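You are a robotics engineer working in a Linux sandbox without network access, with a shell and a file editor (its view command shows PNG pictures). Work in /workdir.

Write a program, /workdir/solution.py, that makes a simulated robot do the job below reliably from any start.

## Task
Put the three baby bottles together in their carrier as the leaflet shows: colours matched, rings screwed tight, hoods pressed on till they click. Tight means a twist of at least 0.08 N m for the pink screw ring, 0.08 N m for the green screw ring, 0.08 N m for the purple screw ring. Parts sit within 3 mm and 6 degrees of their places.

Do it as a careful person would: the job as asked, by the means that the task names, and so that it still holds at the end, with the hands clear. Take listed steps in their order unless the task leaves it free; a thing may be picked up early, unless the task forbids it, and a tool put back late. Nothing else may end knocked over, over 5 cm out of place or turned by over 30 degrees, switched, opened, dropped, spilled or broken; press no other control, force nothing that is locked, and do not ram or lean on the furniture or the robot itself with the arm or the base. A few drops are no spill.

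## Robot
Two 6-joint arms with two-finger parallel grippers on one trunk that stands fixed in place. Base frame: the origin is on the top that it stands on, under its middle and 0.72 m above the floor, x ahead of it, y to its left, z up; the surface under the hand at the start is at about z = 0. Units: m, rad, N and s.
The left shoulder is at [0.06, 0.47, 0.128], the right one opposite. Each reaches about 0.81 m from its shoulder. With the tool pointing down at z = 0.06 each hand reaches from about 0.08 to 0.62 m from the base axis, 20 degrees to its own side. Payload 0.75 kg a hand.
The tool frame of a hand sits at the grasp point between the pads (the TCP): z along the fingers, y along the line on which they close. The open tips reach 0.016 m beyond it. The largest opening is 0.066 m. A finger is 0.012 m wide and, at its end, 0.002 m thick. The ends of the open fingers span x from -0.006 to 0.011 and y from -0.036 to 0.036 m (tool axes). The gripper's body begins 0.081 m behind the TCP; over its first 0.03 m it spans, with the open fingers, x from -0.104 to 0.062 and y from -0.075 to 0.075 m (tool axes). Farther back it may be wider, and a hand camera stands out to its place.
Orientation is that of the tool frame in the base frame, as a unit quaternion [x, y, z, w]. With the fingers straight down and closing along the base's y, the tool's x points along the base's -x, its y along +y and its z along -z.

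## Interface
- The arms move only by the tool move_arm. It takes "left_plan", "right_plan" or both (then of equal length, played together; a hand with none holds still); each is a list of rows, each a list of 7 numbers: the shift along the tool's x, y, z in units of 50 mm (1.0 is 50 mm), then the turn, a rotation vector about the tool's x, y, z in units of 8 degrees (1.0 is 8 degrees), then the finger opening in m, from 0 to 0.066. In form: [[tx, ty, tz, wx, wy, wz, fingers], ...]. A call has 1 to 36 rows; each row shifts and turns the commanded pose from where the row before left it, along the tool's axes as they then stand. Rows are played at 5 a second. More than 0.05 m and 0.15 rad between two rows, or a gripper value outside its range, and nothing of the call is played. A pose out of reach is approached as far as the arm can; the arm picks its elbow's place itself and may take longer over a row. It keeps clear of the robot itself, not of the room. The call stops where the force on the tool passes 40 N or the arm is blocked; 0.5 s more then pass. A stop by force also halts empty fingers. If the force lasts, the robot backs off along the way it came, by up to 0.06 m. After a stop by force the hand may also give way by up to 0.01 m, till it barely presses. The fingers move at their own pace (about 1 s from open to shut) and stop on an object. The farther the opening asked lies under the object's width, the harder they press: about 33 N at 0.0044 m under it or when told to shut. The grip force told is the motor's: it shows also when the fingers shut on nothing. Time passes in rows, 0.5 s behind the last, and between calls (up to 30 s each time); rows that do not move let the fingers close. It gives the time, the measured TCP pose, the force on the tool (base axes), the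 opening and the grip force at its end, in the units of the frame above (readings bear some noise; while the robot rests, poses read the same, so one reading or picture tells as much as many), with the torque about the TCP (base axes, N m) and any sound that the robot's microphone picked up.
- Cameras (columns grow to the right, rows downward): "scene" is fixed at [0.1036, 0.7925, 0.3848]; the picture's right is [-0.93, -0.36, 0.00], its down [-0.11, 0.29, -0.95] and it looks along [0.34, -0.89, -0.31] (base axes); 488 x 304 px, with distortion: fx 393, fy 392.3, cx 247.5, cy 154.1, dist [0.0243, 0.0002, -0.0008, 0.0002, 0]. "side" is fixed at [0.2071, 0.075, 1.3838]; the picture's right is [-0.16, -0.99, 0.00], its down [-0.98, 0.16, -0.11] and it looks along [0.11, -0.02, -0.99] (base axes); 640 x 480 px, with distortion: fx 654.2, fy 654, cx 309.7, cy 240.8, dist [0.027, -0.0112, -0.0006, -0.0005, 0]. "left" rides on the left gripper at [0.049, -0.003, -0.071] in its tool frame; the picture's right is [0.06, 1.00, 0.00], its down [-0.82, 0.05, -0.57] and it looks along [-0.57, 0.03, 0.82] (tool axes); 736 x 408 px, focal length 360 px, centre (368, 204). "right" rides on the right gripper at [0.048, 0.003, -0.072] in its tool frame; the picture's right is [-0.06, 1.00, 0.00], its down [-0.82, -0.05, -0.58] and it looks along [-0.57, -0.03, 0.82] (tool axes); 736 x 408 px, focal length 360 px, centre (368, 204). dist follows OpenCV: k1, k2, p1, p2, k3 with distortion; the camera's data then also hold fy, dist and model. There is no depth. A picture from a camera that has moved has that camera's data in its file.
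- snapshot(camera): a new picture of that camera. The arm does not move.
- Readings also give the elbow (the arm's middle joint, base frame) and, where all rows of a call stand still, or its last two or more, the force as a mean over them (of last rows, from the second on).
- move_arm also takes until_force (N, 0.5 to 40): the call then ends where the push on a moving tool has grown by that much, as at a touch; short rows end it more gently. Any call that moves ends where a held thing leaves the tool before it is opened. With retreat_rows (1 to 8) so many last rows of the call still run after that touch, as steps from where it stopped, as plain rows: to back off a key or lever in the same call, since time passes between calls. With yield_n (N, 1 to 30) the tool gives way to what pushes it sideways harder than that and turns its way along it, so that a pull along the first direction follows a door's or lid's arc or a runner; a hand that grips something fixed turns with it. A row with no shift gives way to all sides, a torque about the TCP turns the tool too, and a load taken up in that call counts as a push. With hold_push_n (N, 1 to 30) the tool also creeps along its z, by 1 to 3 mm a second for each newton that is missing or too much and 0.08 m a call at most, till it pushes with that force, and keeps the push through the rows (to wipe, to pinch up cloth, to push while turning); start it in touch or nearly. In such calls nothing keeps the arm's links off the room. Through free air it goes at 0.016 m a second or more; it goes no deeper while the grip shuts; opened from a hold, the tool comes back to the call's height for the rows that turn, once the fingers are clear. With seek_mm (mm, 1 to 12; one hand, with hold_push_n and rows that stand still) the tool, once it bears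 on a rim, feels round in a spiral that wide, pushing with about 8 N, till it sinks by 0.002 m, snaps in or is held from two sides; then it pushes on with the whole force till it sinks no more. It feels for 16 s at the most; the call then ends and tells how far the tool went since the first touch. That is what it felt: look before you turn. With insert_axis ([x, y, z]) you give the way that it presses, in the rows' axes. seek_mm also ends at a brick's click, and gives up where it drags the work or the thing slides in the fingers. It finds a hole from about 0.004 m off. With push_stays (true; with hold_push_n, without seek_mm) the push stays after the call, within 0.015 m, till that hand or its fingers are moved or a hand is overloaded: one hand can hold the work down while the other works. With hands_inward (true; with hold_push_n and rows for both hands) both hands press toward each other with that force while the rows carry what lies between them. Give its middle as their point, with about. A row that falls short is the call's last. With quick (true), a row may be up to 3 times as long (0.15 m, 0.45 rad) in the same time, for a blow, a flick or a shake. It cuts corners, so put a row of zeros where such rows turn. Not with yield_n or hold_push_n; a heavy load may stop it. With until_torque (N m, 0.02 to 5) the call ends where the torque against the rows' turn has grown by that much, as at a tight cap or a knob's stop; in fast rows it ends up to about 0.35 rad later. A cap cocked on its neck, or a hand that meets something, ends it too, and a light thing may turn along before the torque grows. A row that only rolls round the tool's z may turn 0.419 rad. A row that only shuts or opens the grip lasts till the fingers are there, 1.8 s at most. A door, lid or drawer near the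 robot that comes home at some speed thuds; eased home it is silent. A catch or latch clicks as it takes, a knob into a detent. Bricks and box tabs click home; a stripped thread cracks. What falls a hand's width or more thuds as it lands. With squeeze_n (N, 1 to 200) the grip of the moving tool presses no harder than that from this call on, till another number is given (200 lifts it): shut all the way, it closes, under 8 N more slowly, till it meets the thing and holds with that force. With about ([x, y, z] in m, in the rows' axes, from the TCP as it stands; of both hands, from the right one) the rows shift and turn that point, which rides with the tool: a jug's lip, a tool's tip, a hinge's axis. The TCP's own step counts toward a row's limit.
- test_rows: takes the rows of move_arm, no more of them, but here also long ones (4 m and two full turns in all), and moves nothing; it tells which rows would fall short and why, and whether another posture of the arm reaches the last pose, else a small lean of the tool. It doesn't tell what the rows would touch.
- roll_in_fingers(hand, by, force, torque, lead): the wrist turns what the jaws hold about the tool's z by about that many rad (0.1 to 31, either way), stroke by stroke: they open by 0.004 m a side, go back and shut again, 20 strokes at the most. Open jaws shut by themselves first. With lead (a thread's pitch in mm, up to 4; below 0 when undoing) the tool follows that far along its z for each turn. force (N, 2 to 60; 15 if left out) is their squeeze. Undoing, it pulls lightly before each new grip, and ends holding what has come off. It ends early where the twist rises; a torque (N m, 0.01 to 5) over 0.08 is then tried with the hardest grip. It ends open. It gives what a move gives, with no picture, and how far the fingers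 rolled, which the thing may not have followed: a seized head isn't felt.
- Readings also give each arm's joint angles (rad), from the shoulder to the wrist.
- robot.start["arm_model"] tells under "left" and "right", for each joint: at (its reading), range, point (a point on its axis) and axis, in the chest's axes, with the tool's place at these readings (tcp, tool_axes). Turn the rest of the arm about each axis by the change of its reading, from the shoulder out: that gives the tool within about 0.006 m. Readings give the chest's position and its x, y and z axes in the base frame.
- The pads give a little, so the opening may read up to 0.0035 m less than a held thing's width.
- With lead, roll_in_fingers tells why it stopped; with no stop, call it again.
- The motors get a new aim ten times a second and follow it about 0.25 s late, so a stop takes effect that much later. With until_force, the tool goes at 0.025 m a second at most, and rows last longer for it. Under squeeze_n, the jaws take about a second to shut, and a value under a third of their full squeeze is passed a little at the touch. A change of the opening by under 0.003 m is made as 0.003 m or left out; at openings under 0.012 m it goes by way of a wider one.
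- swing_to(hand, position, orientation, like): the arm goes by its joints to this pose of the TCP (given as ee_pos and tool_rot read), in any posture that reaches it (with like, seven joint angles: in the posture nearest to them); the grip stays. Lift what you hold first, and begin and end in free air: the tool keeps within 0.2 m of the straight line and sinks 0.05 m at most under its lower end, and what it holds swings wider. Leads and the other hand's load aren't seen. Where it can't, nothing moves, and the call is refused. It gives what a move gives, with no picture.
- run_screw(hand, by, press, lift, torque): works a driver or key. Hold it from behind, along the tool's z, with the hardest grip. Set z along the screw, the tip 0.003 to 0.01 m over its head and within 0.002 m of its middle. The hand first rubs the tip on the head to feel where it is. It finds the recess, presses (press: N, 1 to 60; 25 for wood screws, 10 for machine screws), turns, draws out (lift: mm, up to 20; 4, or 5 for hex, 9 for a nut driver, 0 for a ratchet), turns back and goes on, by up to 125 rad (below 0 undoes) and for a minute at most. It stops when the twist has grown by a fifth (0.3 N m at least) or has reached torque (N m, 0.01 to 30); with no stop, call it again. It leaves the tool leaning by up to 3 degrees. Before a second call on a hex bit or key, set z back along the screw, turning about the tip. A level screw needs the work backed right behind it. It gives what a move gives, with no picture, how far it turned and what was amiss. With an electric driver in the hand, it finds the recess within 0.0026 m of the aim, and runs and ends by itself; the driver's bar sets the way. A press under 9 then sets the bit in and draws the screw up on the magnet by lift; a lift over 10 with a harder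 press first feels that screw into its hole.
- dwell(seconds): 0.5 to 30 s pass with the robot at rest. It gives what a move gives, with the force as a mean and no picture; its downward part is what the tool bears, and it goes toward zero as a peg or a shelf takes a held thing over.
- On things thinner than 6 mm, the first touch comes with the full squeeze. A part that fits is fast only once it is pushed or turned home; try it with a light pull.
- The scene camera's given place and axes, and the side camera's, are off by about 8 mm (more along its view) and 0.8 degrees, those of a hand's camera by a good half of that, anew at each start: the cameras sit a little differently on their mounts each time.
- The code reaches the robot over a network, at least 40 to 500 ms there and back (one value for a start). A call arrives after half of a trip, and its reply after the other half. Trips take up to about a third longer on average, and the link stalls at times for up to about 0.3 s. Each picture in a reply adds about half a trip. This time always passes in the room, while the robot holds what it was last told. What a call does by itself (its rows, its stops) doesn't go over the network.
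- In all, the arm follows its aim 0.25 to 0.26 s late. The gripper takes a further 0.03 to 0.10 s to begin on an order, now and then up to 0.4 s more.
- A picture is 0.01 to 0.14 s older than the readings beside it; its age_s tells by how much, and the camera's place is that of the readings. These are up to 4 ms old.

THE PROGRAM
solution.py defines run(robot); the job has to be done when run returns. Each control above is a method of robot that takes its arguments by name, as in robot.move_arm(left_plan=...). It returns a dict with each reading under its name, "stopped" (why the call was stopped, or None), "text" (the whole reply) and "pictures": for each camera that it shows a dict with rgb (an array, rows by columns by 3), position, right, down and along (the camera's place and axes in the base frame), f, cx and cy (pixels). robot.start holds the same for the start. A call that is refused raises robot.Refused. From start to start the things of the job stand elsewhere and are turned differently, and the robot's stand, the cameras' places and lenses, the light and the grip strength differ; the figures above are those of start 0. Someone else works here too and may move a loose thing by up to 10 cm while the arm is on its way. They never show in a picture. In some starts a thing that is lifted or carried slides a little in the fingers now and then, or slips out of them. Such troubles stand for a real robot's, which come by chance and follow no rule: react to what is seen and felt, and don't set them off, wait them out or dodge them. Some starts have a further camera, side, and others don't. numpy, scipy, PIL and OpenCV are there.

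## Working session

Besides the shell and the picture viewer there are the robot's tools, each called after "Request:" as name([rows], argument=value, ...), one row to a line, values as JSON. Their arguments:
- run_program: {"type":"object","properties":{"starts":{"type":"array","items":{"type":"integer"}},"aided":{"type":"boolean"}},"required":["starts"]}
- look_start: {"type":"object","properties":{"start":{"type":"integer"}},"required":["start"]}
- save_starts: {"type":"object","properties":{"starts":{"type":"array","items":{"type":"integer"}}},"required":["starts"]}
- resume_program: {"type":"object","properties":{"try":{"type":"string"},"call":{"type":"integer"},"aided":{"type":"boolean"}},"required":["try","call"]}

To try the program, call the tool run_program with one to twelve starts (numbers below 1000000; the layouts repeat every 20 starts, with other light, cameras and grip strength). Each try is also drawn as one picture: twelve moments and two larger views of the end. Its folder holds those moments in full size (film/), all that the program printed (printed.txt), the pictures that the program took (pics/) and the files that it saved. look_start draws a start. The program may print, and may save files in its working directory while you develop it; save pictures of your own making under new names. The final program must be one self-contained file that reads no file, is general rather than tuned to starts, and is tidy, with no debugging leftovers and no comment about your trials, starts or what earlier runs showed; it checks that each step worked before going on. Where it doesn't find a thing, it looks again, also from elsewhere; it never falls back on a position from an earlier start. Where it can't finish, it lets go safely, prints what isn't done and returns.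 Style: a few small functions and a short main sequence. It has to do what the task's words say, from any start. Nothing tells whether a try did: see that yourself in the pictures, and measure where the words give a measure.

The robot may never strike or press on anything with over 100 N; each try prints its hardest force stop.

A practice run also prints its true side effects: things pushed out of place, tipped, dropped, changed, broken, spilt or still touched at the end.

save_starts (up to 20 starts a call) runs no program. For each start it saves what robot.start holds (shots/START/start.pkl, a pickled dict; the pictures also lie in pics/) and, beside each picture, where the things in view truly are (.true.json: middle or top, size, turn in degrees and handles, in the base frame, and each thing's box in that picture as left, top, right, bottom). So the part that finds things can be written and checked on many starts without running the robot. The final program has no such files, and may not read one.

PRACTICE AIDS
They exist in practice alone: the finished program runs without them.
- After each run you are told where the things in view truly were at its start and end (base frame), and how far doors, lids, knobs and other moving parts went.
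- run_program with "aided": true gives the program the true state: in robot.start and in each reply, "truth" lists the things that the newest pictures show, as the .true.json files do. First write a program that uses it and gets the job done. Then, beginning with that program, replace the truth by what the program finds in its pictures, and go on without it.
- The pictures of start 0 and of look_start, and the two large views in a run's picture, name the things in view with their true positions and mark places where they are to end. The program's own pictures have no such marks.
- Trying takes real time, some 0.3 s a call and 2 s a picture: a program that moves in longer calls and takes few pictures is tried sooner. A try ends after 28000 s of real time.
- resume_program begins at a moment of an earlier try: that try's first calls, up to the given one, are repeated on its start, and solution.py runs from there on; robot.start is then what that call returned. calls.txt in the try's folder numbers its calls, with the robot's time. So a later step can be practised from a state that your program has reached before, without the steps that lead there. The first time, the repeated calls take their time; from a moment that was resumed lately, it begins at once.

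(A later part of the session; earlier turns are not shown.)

View /workdir/w/side0.png

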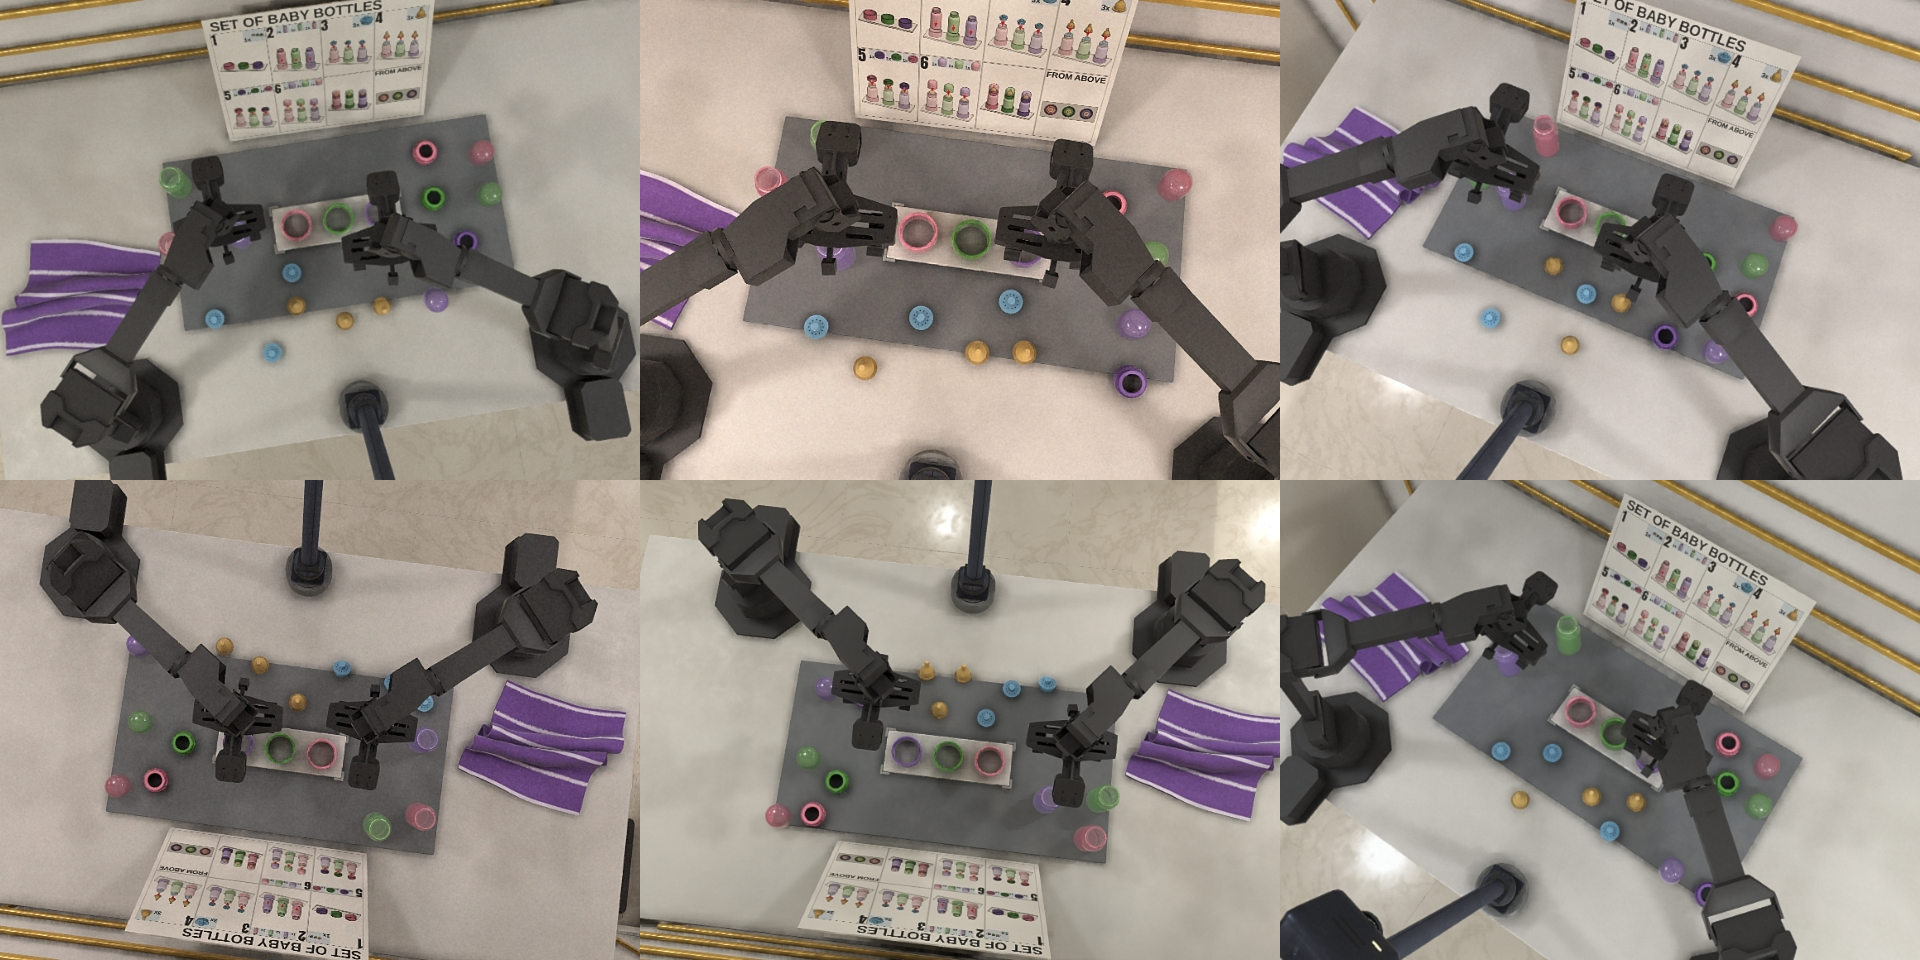

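View /workdir/w/scene0.png

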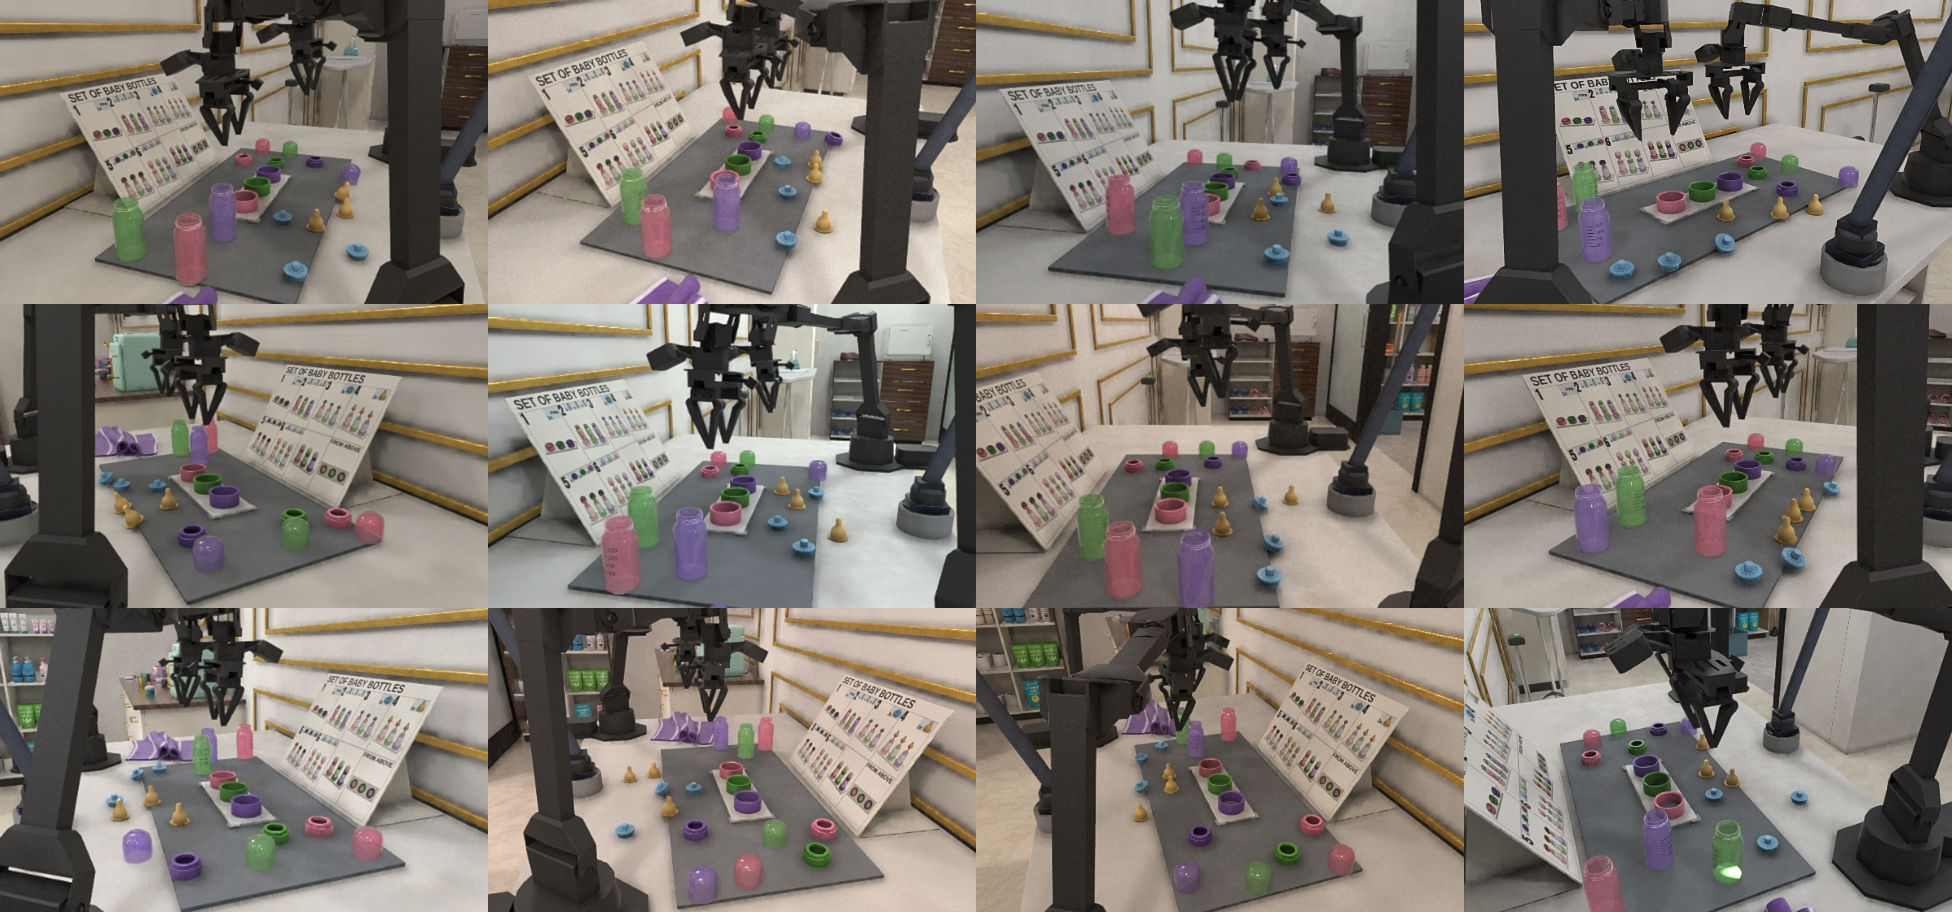

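```bash
cd /workdir; cat > w/truth.py <<'E'
import json,glob,numpy as np
def truth(i):
    T=[]
    for f in glob.glob(f'/workdir/shots/{i}/pics/*.true.json'):
        for t in json.load(open(f))['things']:
            if not any(t['name']==u['name'] and np.allclose(t['centre'],u['centre']) for u in T): T.append(t)
    return sorted(T,key=lambda t:t['name'].split()[-1]+t['name'])
if __name__=='__main__':
  for i in range(20):
    T=truth(i)
    print(i,len(T),' | '.join(f"{t['name'][:2]}{t['name'].split()[-1][:3]} {t['centre'][0]*1000:.0f},{t['centre'][1]*1000:.0f},{t['centre'][2]*1000:.0f}"+(f" T{t['tilt']}" if t['tilt'] else '')+(f" y{t['yaw']}" if 'carrier' in t['name'] else '') for t in T))
  print({(t['name'],tuple(t['size'])) for i in range(20) for t in truth(i)})
E
python3 w/truth.py; python3 -c "
from PIL import Image
im=Image.open('shots/1/pics/000_side.png').crop((200,0,520,160)).resize((1600,800),Image.LANCZOS); im.save('w/a.png')"
```

```text
0 16 grbot 508,310,60 | pibot 378,329,60 | pubot 381,196,60 | bocar 385,-10,26 y-90.0 | grhoo 389,-331,31 | pihoo 479,-330,31 | puhoo 189,-183,28 T13 | grrin 400,-215,20 | pirin 500,-215,20 | purin 298,-266,20 | rutea 188,-73,25 T16 | rutea 175,8,21 | rutea 221,103,29 | aival 290,102,21 | aival 134,166,13 | aival 220,273,21
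1 16 grbot 506,243,60 | pibot 419,314,60 | pubot 333,202,60 | bocar 385,-10,26 y-90.0 | grhoo 400,-305,31 | pihoo 528,-335,31 | puhoo 286,-284,31 | grrin 400,-215,20 | pirin 479,-234,20 | purin 196,-289,17 T15 | rutea 207,-44,29 | rutea 158,131,21 | rutea 218,-119,29 | aival 211,217,21 | aival 249,53,21 | aival 295,-87,21
2 16 grbot 389,293,60 | pibot 514,191,60 | pubot 371,206,60 | bocar 385,-10,26 y-90.0 | grhoo 424,-308,31 | pihoo 523,-339,31 | puhoo 234,-290,31 | grrin 390,-213,20 | pirin 341,-315,20 | purin 222,-191,20 | rutea 271,70,29 | rutea 137,-24,21 | rutea 253,-87,29 | aival 224,249,21 | aival 241,-16,21 | aival 124,142,13
3 16 grbot 517,209,60 | pibot 485,295,60 | pubot 329,281,60 | bocar 385,-10,26 y-90.0 | grhoo 368,-309,31 | pihoo 507,-336,31 | puhoo 207,-336,31 | grrin 400,-215,20 | pirin 485,-261,20 | purin 278,-185,20 | rutea 213,-78,29 | rutea 282,13,29 | rutea 182,-160,21 | aival 214,209,21 | aival 197,97,18 T31 | aival 248,279,21
4 16 grbot 437,315,60 | pibot 520,295,60 | pubot 452,204,60 | bocar 385,-10,26 y-90.0 | grhoo 422,-302,31 | pihoo 549,-345,31 | puhoo 268,-289,31 | grrin 464,-237,20 | pirin 537,-276,20 | purin 272,-207,20 | rutea 283,-42,29 | rutea 195,-79,26 T23 | rutea 192,1,25 T18 | aival 219,109,21 | aival 290,61,21 | aival 197,186,18 T29
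5 16 grbot 508,192,60 | pibot 482,323,60 | pubot 393,271,60 | bocar 385,-10,26 y-90.0 | grhoo 419,-331,31 | pihoo 500,-305,31 | puhoo 214,-253,31 | grrin 426,-255,20 | pirin 500,-215,20 | purin 214,-335,20 | rutea 166,79,21 | rutea 252,-40,29 | rutea 293,-122,29 | aival 225,169,21 | aival 281,78,21 | aival 212,-110,21
6 16 grbot 500,200,60 | pibot 430,301,60 | pubot 323,325,60 | bocar 385,-10,26 y-90.0 | grhoo 322,-342,31 | pihoo 430,-338,31 | puhoo 225,-337,31 | grrin 434,-234,20 | pirin 515,-220,20 | purin 303,-252,20 | rutea 283,125,29 | rutea 125,-31,21 | rutea 286,2,29 | aival 213,284,21 | aival 193,178,17 T21 | aival 198,11,18 T35
7 16 grbot 500,200,60 | pibot 326,229,60 | pubot 504,300,60 | bocar 385,-10,26 y-90.0 | grhoo 332,-316,31 | pihoo 446,-326,31 | puhoo 227,-211,31 | grrin 389,-231,20 | pirin 468,-214,20 | purin 300,-215,20 | rutea 225,143,29 | rutea 234,65,29 | rutea 223,6,29 | aival 243,275,21 | aival 192,-101,17 T20 | aival 195,208,17 T24
8 16 grbot 367,219,60 | pibot 523,325,60 | pubot 404,302,60 | bocar 385,-10,26 y-90.0 | grhoo 346,-284,31 | pihoo 522,-316,31 | puhoo 163,-180,23 | grrin 400,-215,20 | pirin 488,-214,20 | purin 228,-271,20 | rutea 141,0,21 | rutea 251,-84,29 | rutea 211,42,29 | aival 133,79,13 | aival 256,269,21 | aival 194,245,17 T22
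9 16 grbot 463,124,60 | pibot 544,181,60 | pubot 401,216,60 | bocar 385,-110,26 y-90.0 | grhoo 405,-329,31 | pihoo 327,-426,31 | puhoo 248,-440,31 | grrin 465,-397,20 | pirin 515,-320,20 | purin 257,-272,20 | rutea 117,35,21 | rutea 181,52,21 | rutea 210,-175,29 | aival 197,-65,18 T28 | aival 276,-85,21 | aival 117,-232,13
10 16 grbot 363,309,60 | pibot 509,287,60 | pubot 379,212,60 | bocar 385,-10,26 y-90.0 | grhoo 355,-335,31 | pihoo 525,-341,31 | puhoo 234,-292,31 | grrin 438,-286,20 | pirin 533,-219,20 | purin 288,-178,20 | rutea 274,104,29 | rutea 177,-48,21 | rutea 267,36,29 | aival 285,280,21 | aival 194,66,17 T22 | aival 214,221,21
11 16 grbot 349,383,60 | pibot 554,380,60 | pubot 446,305,60 | bocar 385,90,26 y-90.0 | grhoo 400,-247,31 | pihoo 481,-204,31 | puhoo 208,-172,31 | grrin 377,-124,20 | pirin 500,-115,20 | purin 291,-208,20 | rutea 208,-69,29 | rutea 215,129,29 | rutea 254,67,29 | aival 252,353,21 | aival 106,244,13 | aival 279,168,21
12 16 grbot 496,325,60 | pibot 410,321,60 | pubot 505,214,60 | bocar 385,-10,26 y-90.0 | grhoo 373,-329,31 | pihoo 500,-305,31 | puhoo 197,-246,29 T18 | grrin 357,-240,20 | pirin 468,-232,20 | purin 276,-327,20 | rutea 286,216,29 | rutea 150,226,21 | rutea 157,-18,21 | aival 249,288,21 | aival 198,117,18 T35 | aival 270,-53,21
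13 16 grbot 521,316,60 | pibot 428,300,60 | pubot 485,202,60 | bocar 385,-10,26 y-90.0 | grhoo 354,-349,31 | pihoo 500,-305,31 | puhoo 307,-221,31 | grrin 422,-225,20 | pirin 522,-237,20 | purin 125,-215,12 | rutea 253,35,29 | rutea 138,-87,21 | rutea 267,-88,29 | aival 208,121,21 | aival 265,244,21 | aival 213,252,21
14 16 grbot 472,217,60 | pibot 514,313,60 | pubot 355,254,60 | bocar 385,-10,26 y-90.0 | grhoo 400,-305,31 | pihoo 536,-214,31 | puhoo 237,-179,31 | grrin 400,-215,20 | pirin 332,-297,20 | purin 213,-280,20 | rutea 212,261,29 | rutea 192,141,25 T18 | rutea 246,-75,29 | aival 277,223,21 | aival 274,26,21 | aival 195,-6,17 T24
15 16 grbot 378,192,60 | pibot 541,303,60 | pubot 381,290,60 | bocar 385,-10,26 y-90.0 | grhoo 384,-315,31 | pihoo 506,-324,31 | puhoo 285,-343,31 | grrin 382,-223,20 | pirin 457,-213,20 | purin 191,-192,17 T13 | rutea 216,145,29 | rutea 124,41,21 | rutea 229,-88,29 | aival 285,280,21 | aival 209,254,21 | aival 290,68,21
16 16 grbot 524,305,60 | pibot 402,304,60 | pubot 351,171,60 | bocar 385,-10,26 y-90.0 | grhoo 394,-287,31 | pihoo 550,-340,31 | puhoo 218,-306,31 | grrin 364,-194,20 | pirin 526,-223,20 | purin 186,-178,16 T11 | rutea 294,246,29 | rutea 148,-16,21 | rutea 281,-14,29 | aival 236,231,21 | aival 192,78,17 T20 | aival 249,170,21
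17 16 grbot 538,324,60 | pibot 428,310,60 | pubot 404,194,60 | bocar 385,-10,26 y-90.0 | grhoo 412,-303,31 | pihoo 523,-333,31 | puhoo 239,-314,31 | grrin 350,-218,20 | pirin 516,-216,20 | purin 191,-211,17 T13 | rutea 134,111,21 | rutea 283,137,29 | rutea 195,16,26 T22 | aival 198,285,18 T36 | aival 278,272,21 | aival 211,188,21
18 16 grbot 526,214,60 | pibot 513,295,60 | pubot 409,227,60 | bocar 385,-10,26 y-90.0 | grhoo 422,-307,31 | pihoo 500,-305,31 | puhoo 311,-279,31 | grrin 400,-215,20 | pirin 480,-227,20 | purin 263,-174,20 | rutea 188,63,25 T15 | rutea 256,19,29 | rutea 222,-94,29 | aival 191,279,16 T19 | aival 292,175,21 | aival 261,265,21
19 16 grbot 555,278,60 | pibot 479,275,60 | pubot 369,207,60 | bocar 385,-10,26 y-90.0 | grhoo 429,-338,31 | pihoo 500,-305,31 | puhoo 277,-292,31 | grrin 353,-222,20 | pirin 430,-266,20 | purin 201,-204,19 T19 | rutea 220,79,29 | rutea 135,10,21 | rutea 193,-77,26 T19 | aival 208,285,21 | aival 283,234,21 | aival 222,156,21
{('bottle carrier', (0.27, 0.09, 0.036)), ('purple baby bottle', (0.052, 0.052, 0.104)), ('purple screw ring', (0.05, 0.049, 0.023)), ('pink baby bottle', (0.052, 0.052, 0.104)), ('pink bottle hood', (0.05, 0.049, 0.046)), ('purple bottle hood', (0.05, 0.049, 0.046)), ('green screw ring', (0.05, 0.049, 0.023)), ('green baby bottle', (0.052, 0.052, 0.104)), ('air valve', (0.038, 0.038, 0.025)), ('pink screw ring', (0.05, 0.049, 0.023)), ('green bottle hood', (0.05, 0.049, 0.046)), ('rubber teat', (0.038, 0.037, 0.041))}
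```

View /workdir/w/a.png

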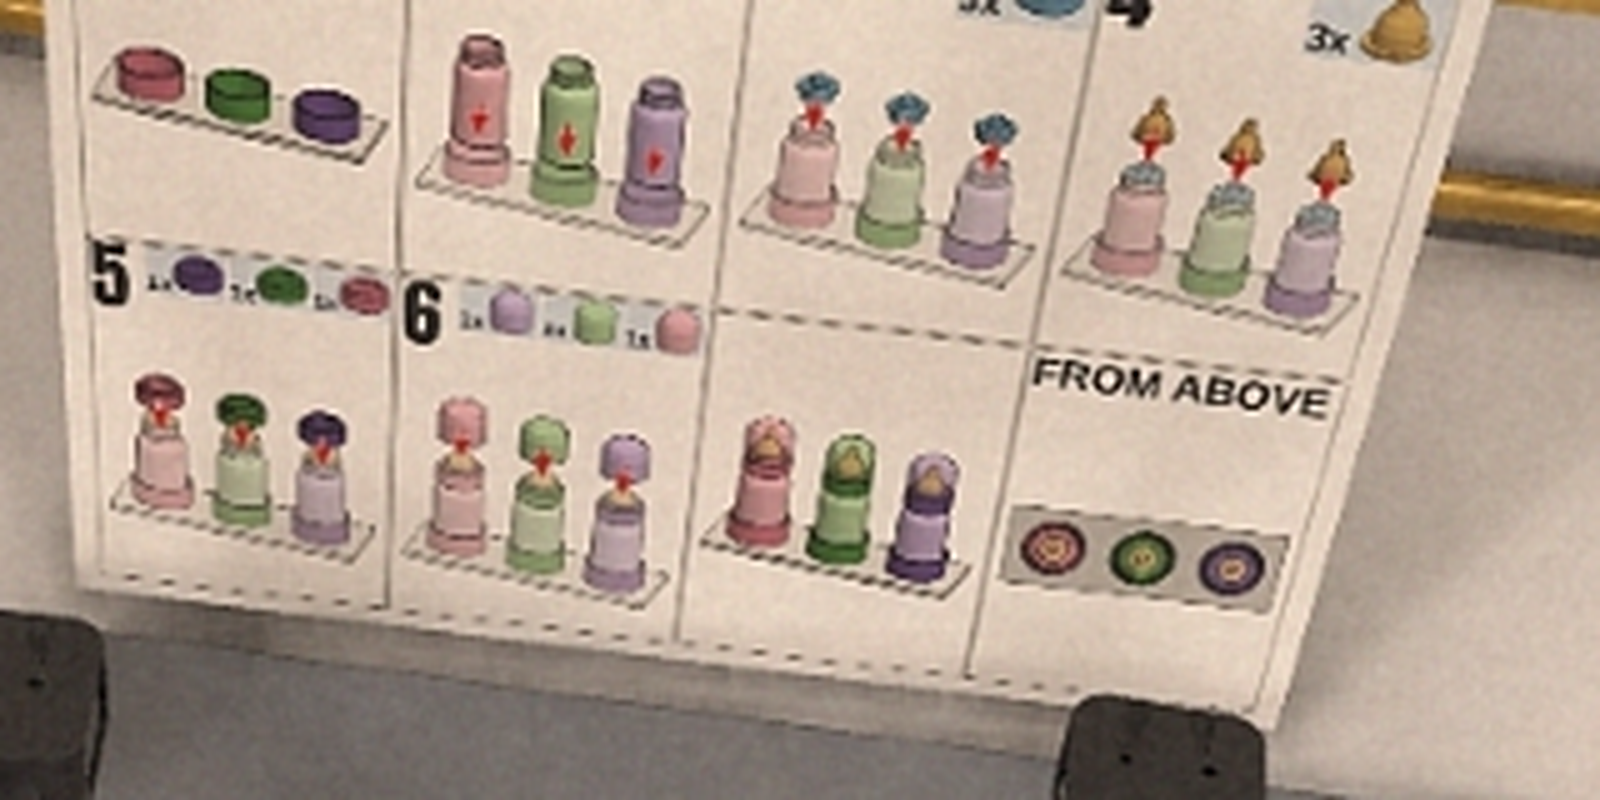

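```bash
cd /workdir; python3 -c "
from PIL import Image
ims=[Image.open(f'shots/{i}/pics/000_{c}.png') for i in (1,2,9,11) for c in ('left','right')]
w,h=ims[0].size
M=Image.new('RGB',(w*2,h*4))
for k,im in enumerate(ims): M.paste(im,((k%2)*w,(k//2)*h))
M.save('w/a.png')
import pickle
for i in range(20):
    s=pickle.load(open(f'shots/{i}/start.pkl','rb'))
    print(i,s['left_ee_pos'],s['right_ee_pos'],s['chest position'],s['chest axes'][0],s['left']['f'],s['right']['f'],[k for k in ('scene','side') if k in s], s['arm_model']['left']['point'][1])
"
```

```text
Traceback (most recent call last):
  File "<string>", line 11, in <module>
    print(i,s['left_ee_pos'],s['right_ee_pos'],s['chest position'],s['chest axes'][0],s['left']['f'],s['right']['f'],[k for k in ('scene','side') if k in s], s['arm_model']['left']['point'][1])
                                                                                      ~^^^^^^^^
KeyError: 'left'
```

View /workdir/w/a.png

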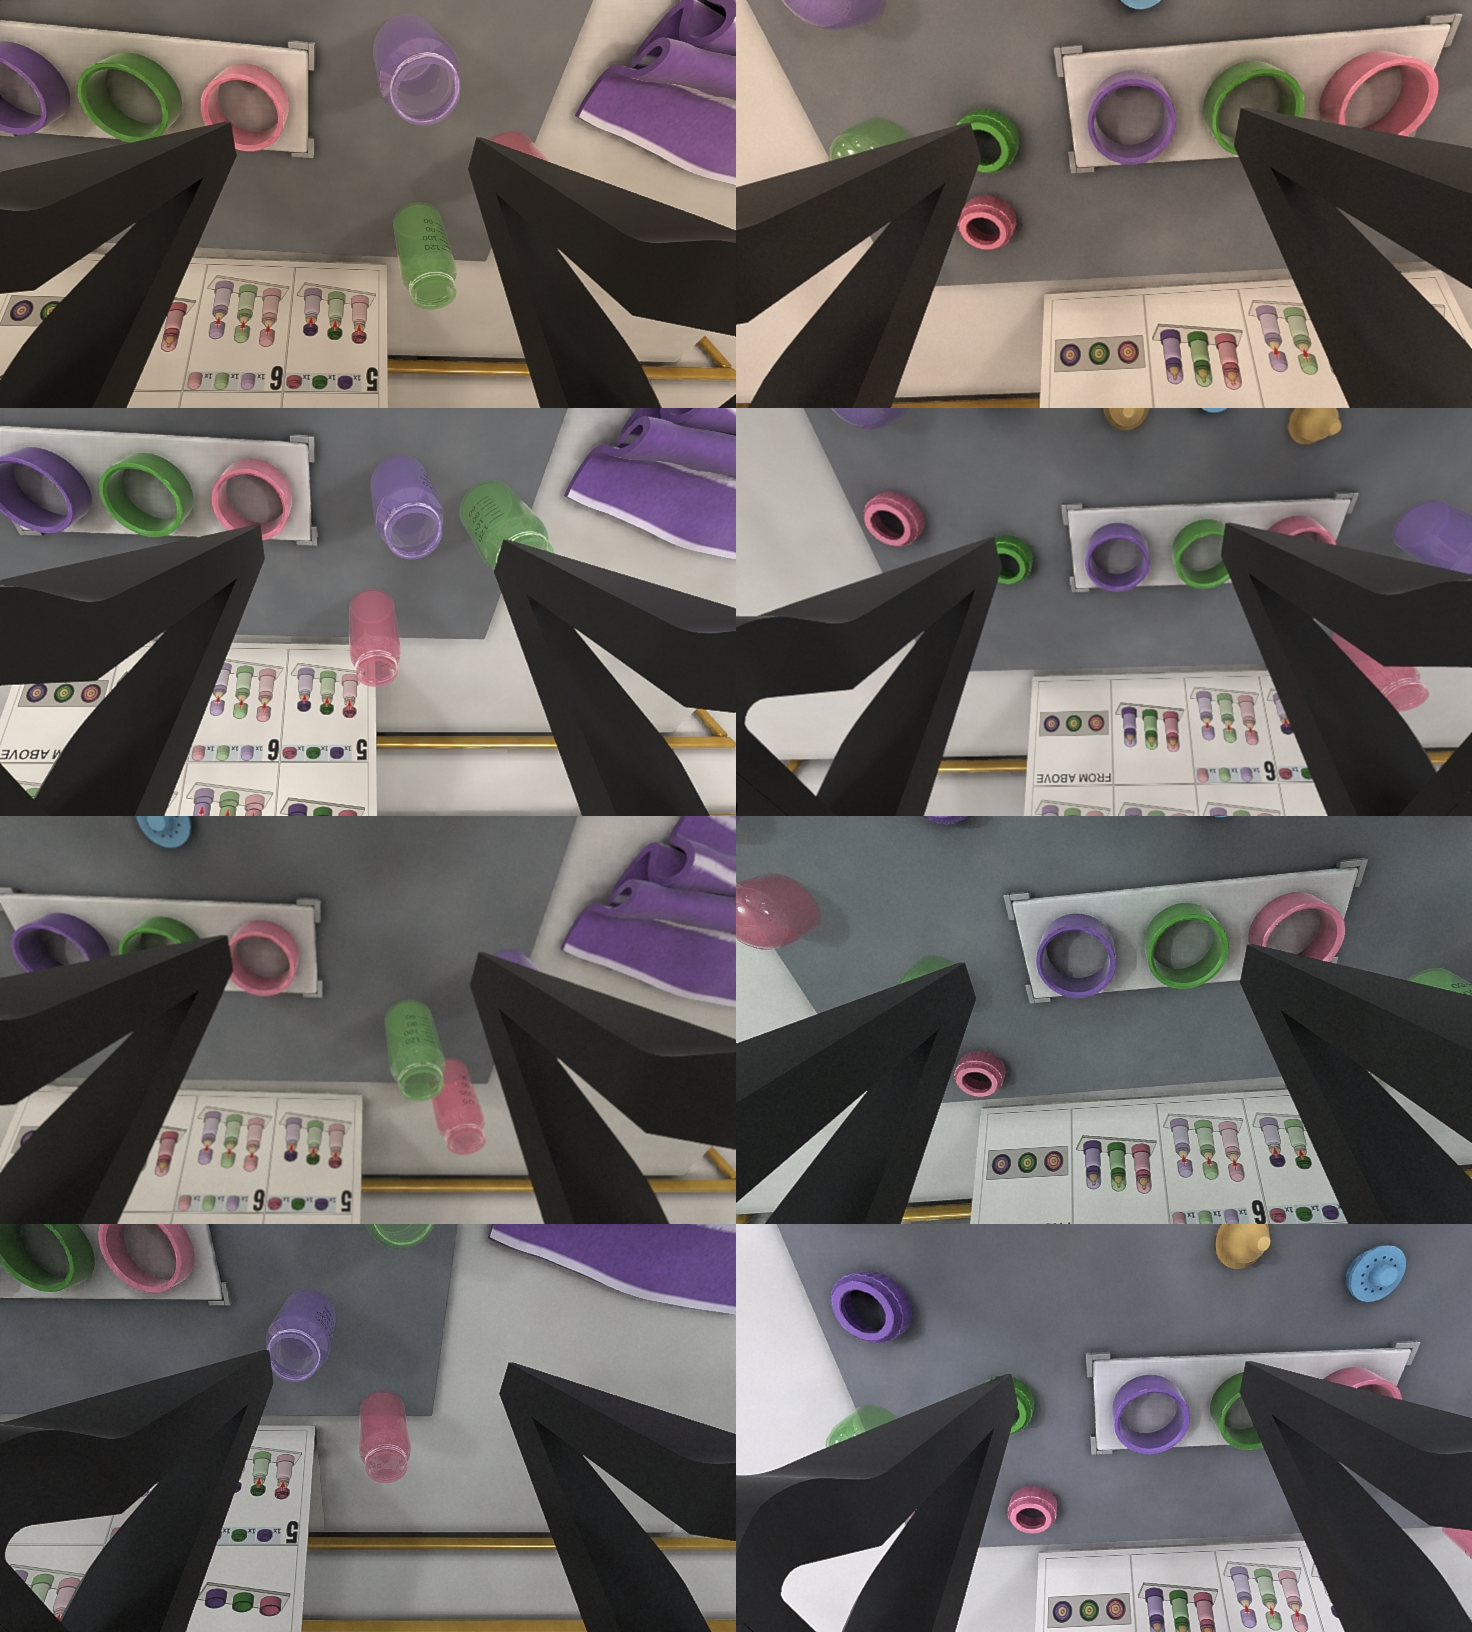

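View /workdir/w/side1.png

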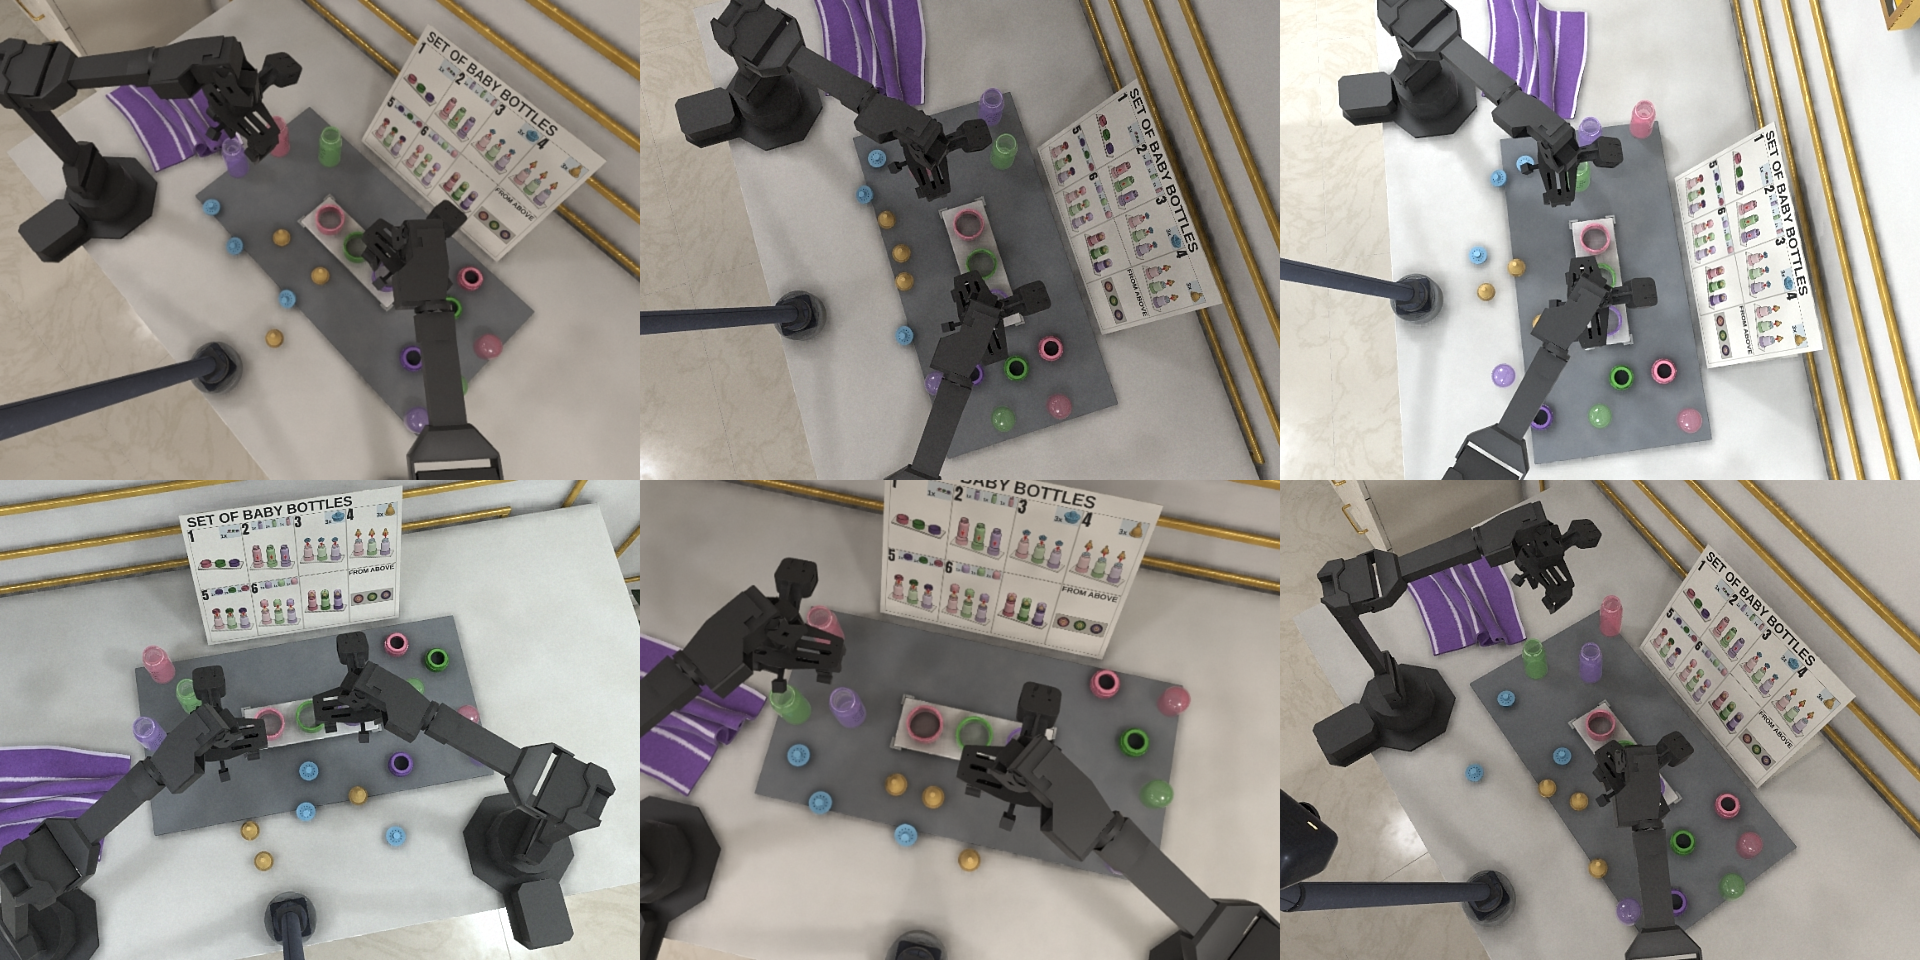

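```bash
cd /workdir; cat > w/base.py <<'E'
import numpy as np, pickle, time, os
from scipy.spatial.transform import Rotation as Rot
np.set_printoptions(precision=4, suppress=True, linewidth=200)
DOWN=np.diag([-1.,1,-1])
def rz(a): return Rot.from_euler('z',a,degrees=True).as_matrix()
def ry(a): return Rot.from_euler('y',a,degrees=True).as_matrix()
def rx(a): return Rot.from_euler('x',a,degrees=True).as_matrix()
LOG=[]
class Arm:
    def __init__(s,robot,side):
        s.r=robot; s.side=side; s.read(robot.start); s.cp=s.p.copy(); s.cR=s.R.copy(); s.grip=s.opening
    def read(s,o):
        s.o=o; s.p=np.array(o[s.side+'_ee_pos']); s.R=Rot.from_quat(o[s.side+'_tool_rot']).as_matrix()
        s.f=np.array(o[s.side+'_contact_force']); s.opening=o[s.side+'_opening']; s.q=np.array(o[s.side+'_joint angles'])
    def rows(s,p,R,step=0.04,astep=0.13,grip=None):
        if grip is not None: s.grip=grip
        d=np.array(p)-s.cp; w=Rot.from_matrix(s.cR.T@R).as_rotvec()
        n=int(max(1,np.ceil(np.linalg.norm(d)/step),np.ceil(np.linalg.norm(w)/astep)))
        rows=[]; Rc=s.cR
        for i in range(n):
            rows.append([*(Rc.T@d/n/0.05),*(np.degrees(w/n)/8),s.grip]); Rc=Rc@Rot.from_rotvec(w/n).as_matrix()
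        s.cp=np.array(p,float); s.cR=R
        return [[float(x) for x in r] for r in rows]
    def go(s,p,R=None,step=0.04,astep=0.13,grip=None,hold=0,**kw):
        rows=s.rows(p,s.cR if R is None else R,step,astep,grip)+[[0,0,0,0,0,0,s.grip]]*hold
        for i in range(0,len(rows),36):
            o=s.r.move_arm(**{s.side+'_plan':rows[i:i+36]},**kw); s.read(o)
        print(s.side,'t',o['time_s'],'cmd',s.cp,'err',(s.p-s.cp)*1000,'rot',np.degrees(Rot.from_matrix(s.R@s.cR.T).as_rotvec()),'f',s.f,'op',s.opening,o['stopped'],list(o['pictures']))
        return o
    def snap(s,cam=None,tag=''):
        o=s.r.snapshot(camera=cam or s.side); LOG.append((tag,cam or s.side,o)); return o
def dump(): pickle.dump(LOG,open('log.pkl','wb'))
E
cat > w/e1.py <<'E'
def run(robot):
    print(os.getcwd(), os.listdir('.'), os.path.exists('/workdir/w'))
    L=Arm(robot,'left'); R=Arm(robot,'right')
    o=R.go([0.28,-0.25,0.26],DOWN); print(o['text'])
    for k in range(3): R.go(R.cp)
    for k in range(4): R.go(R.cp+[0.001,0,0])
    for k in range(4): R.go(R.cp+[0,0,0.001])
    for k in range(4): R.go(R.cp+[0,0,-0.001])
    o=R.snap(); print(o['text'])
    L.go([0.36,0.1,0.22],DOWN); L.snap()
    L.go([0.36,0.0,0.15],DOWN); L.snap()
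    L.go([0.385,-0.01,0.10],DOWN); L.snap()
    L.go([0.29,0.102,0.12],DOWN); L.snap()
    L.go([0.29,0.102,0.06],DOWN); L.snap(); L.snap('scene')
    L.go([0.29,0.102,0.15],DOWN)
    R.go([0.4,-0.215,0.12],DOWN); R.snap()
    R.go([0.4,-0.215,0.06],DOWN); R.snap()
    R.go([0.4,-0.215,0.15],DOWN)
    R.go([0.389,-0.331,0.15],DOWN); R.snap()
    R.go([0.389,-0.331,0.09],DOWN); R.snap()
    dump()
E
cat w/base.py w/e1.py > solution.py
```

```text
(no output)
```

Request:
run_program(starts=[0], aided=true)

```text
start 0: the program ran to its end; ended at 27 s after 38 calls; force stops 0; side effects: none; picture: runs/002_start0/film.png
truly, at the start (base frame, m): pink baby bottle middle [0.378, 0.329, 0.06], turned 96.0 degrees; air valve middle [0.29, 0.102, 0.021], turned -95.0 degrees; rubber teat middle [0.188, -0.073, 0.025], turned 162.0 degrees; green baby bottle middle [0.508, 0.31, 0.06], turned -66.0 degrees; air valve middle [0.134, 0.166, 0.013], turned -31.0 degrees; rubber teat middle [0.175, 0.008, 0.021], turned -76.0 degrees; purple baby bottle middle [0.381, 0.196, 0.06], turned 102.0 degrees; air valve middle [0.22, 0.273, 0.021], turned -133.0 degrees; rubber teat middle [0.221, 0.103, 0.029], turned 169.0 degrees; pink screw ring middle [0.5, -0.215, 0.02], turned -94.0 degrees; pink bottle hood middle [0.479, -0.33, 0.031], turned -77.0 degrees; green screw ring middle [0.4, -0.215, 0.02], turned -92.0 degrees; green bottle hood middle [0.389, -0.331, 0.031], turned -48.0 degrees; purple screw ring middle [0.298, -0.266, 0.02], turned -25.0 degrees; purple bottle hood middle [0.189, -0.183, 0.028], turned -33.0 degrees; bottle carrier middle [0.385, -0.01, 0.026], turned -90.0 degrees
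truly, at the end (base frame, m): pink baby bottle middle [0.378, 0.329, 0.06], turned 96.0 degrees; air valve middle [0.29, 0.102, 0.021], turned -95.0 degrees; rubber teat middle [0.188, -0.073, 0.025], turned 162.0 degrees; green baby bottle middle [0.508, 0.31, 0.06], turned -66.0 degrees; air valve middle [0.134, 0.166, 0.013], turned -31.0 degrees; rubber teat middle [0.175, 0.008, 0.021], turned -76.0 degrees; purple baby bottle middle [0.381, 0.196, 0.06], turned 102.0 degrees; air valve middle [0.22, 0.273, 0.021], turned -133.0 degrees; rubber teat middle [0.221, 0.103, 0.029], turned 169.0 degrees; pink screw ring middle [0.5, -0.215, 0.02], turned -94.0 degrees; pink bottle hood middle [0.479, -0.33, 0.031], turned -77.0 degrees; green screw ring middle [0.386, -0.272, 0.02], turned -94.0 degrees; green bottle hood middle [0.389, -0.331, 0.031], turned -48.0 degrees; purple screw ring middle [0.298, -0.266, 0.02], turned -25.0 degrees; purple bottle hood middle [0.189, -0.183, 0.028], turned -33.0 degrees; bottle carrier middle [0.385, -0.01, 0.026], turned -90.0 degrees
 1.2 -1.1] op 0.066 None []
right t 6.8 cmd [ 0.284 -0.25   0.26 ] err [-3.2  0.1 -1.6] rot [0.1146 0.3438 0.    ] f [-2.6 -0.6 -3.4] op 0.066 None []
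right t 7.6 cmd [ 0.284 -0.25   0.261] err [-3.3 -0.1 -2.5] rot [0.     0.3438 0.    ] f [-4.9 -2.1 -5.4] op 0.066 None []
right t 8.4 cmd [ 0.284 -0.25   0.262] err [-3.4 -0.4 -2.7] rot [0.     0.3438 0.    ] f [-4.1 -2.1 -5. ] op 0.066 None []
right t 9.1 cmd [ 0.284 -0.25   0.263] err [-3.5 -0.7 -2.3] rot [0.     0.3438 0.    ] f [-3.5 -1.7 -4.8] op 0.066 None []
right t 9.9 cmd [ 0.284 -0.25   0.264] err [-3.6 -0.8 -2.6] rot [0.     0.3438 0.    ] f [-3.2 -1.6 -4.9] op 0.066 None []
right t 10.8 cmd [ 0.284 -0.25   0.263] err [-3.2 -0.8 -1.1] rot [0.     0.3438 0.1146] f [-2.9 -0.5 -3.9] op 0.066 None []
right t 11.6 cmd [ 0.284 -0.25   0.262] err [-2.9 -0.6  0.1] rot [0.1146 0.2292 0.1146] f [-1.1  0.7  0. ] op 0.066 None []
right t 12.3 cmd [ 0.284 -0.25   0.261] err [-1.8 -0.7  1. ] rot [0.3438 0.1146 0.1146] f [0.7 2.3 1.3] op 0.066 None []
right t 13.1 cmd [ 0.284 -0.25   0.26 ] err [-1.4 -0.3  1.9] rot [ 0.3438 -0.1146  0.1146] f [1.9 3.4 3.4] op 0.066 None []
taken
left t 14.3 cmd [0.36 0.1  0.22] err [-1.1  0.6 -1.3] rot [ 0.4584  0.2292 -0.3438] f [-8.5 10.3 -6.6] op 0.066 None []
left t 15.8 cmd [0.36 0.   0.15] err [-0.2  1.   1.3] rot [ 0.3438  0.     -0.2292] f [-10.8  17.1  -5.2] op 0.066 None []
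left t 16.8 cmd [ 0.385 -0.01   0.1  ] err [-2.2 -1.8  1.3] rot [ 0.2292 -0.1146  0.    ] f [-3.8  4.9 -0.4] op 0.066 None []
left t 18.6 cmd [0.29  0.102 0.12 ] err [ 5.2 -0.5 -5.7] rot [0.6875 0.2292 0.    ] f [ 7.  -9.4  0.4] op 0.066 None []
left t 19.6 cmd [0.29  0.102 0.06 ] err [ 5.7 -0.9  5.2] rot [-0.4584 -0.5729  0.    ] f [ 2.3 -1.6  3. ] op 0.066 None []
left t 20.9 cmd [0.29  0.102 0.15 ] err [ 2.5  2.7 -9.6] rot [1.1459 0.3438 0.    ] f [ 1.2 -0.3 -4.9] op 0.066 None []
right t 22.5 cmd [ 0.4   -0.215  0.12 ] err [-6.6 -1.   1.8] rot [0.     0.4584 0.1146] f [-7.7 -4.3 -1.2] op 0.066 None []
right t 23.5 cmd [ 0.4   -0.215  0.06 ] err [-2.6  2.   6.4] rot [ 0.573  -0.2292  0.    ] f [0.4 1.8 2.8] op 0.066 None []
right t 24.8 cmd [ 0.4   -0.215  0.15 ] err [ -5.9  -0.4 -11. ] rot [-0.2292  1.1459  0.2292] f [ 0.   1.3 -4.1] op 0.066 None []
right t 26.0 cmd [ 0.389 -0.331  0.15 ] err [-1.   1.9 -4.1] rot [ 0.5729  0.6875 -0.1146] f [8.3 3.3 1.2] op 0.066 None []
right t 27.0 cmd [ 0.389 -0.331  0.09 ] err [-0.7  1.7  4.2] rot [ 1.0313 -0.2292 -0.1146] f [0.6 0.2 3.8] op 0.066 None []
```

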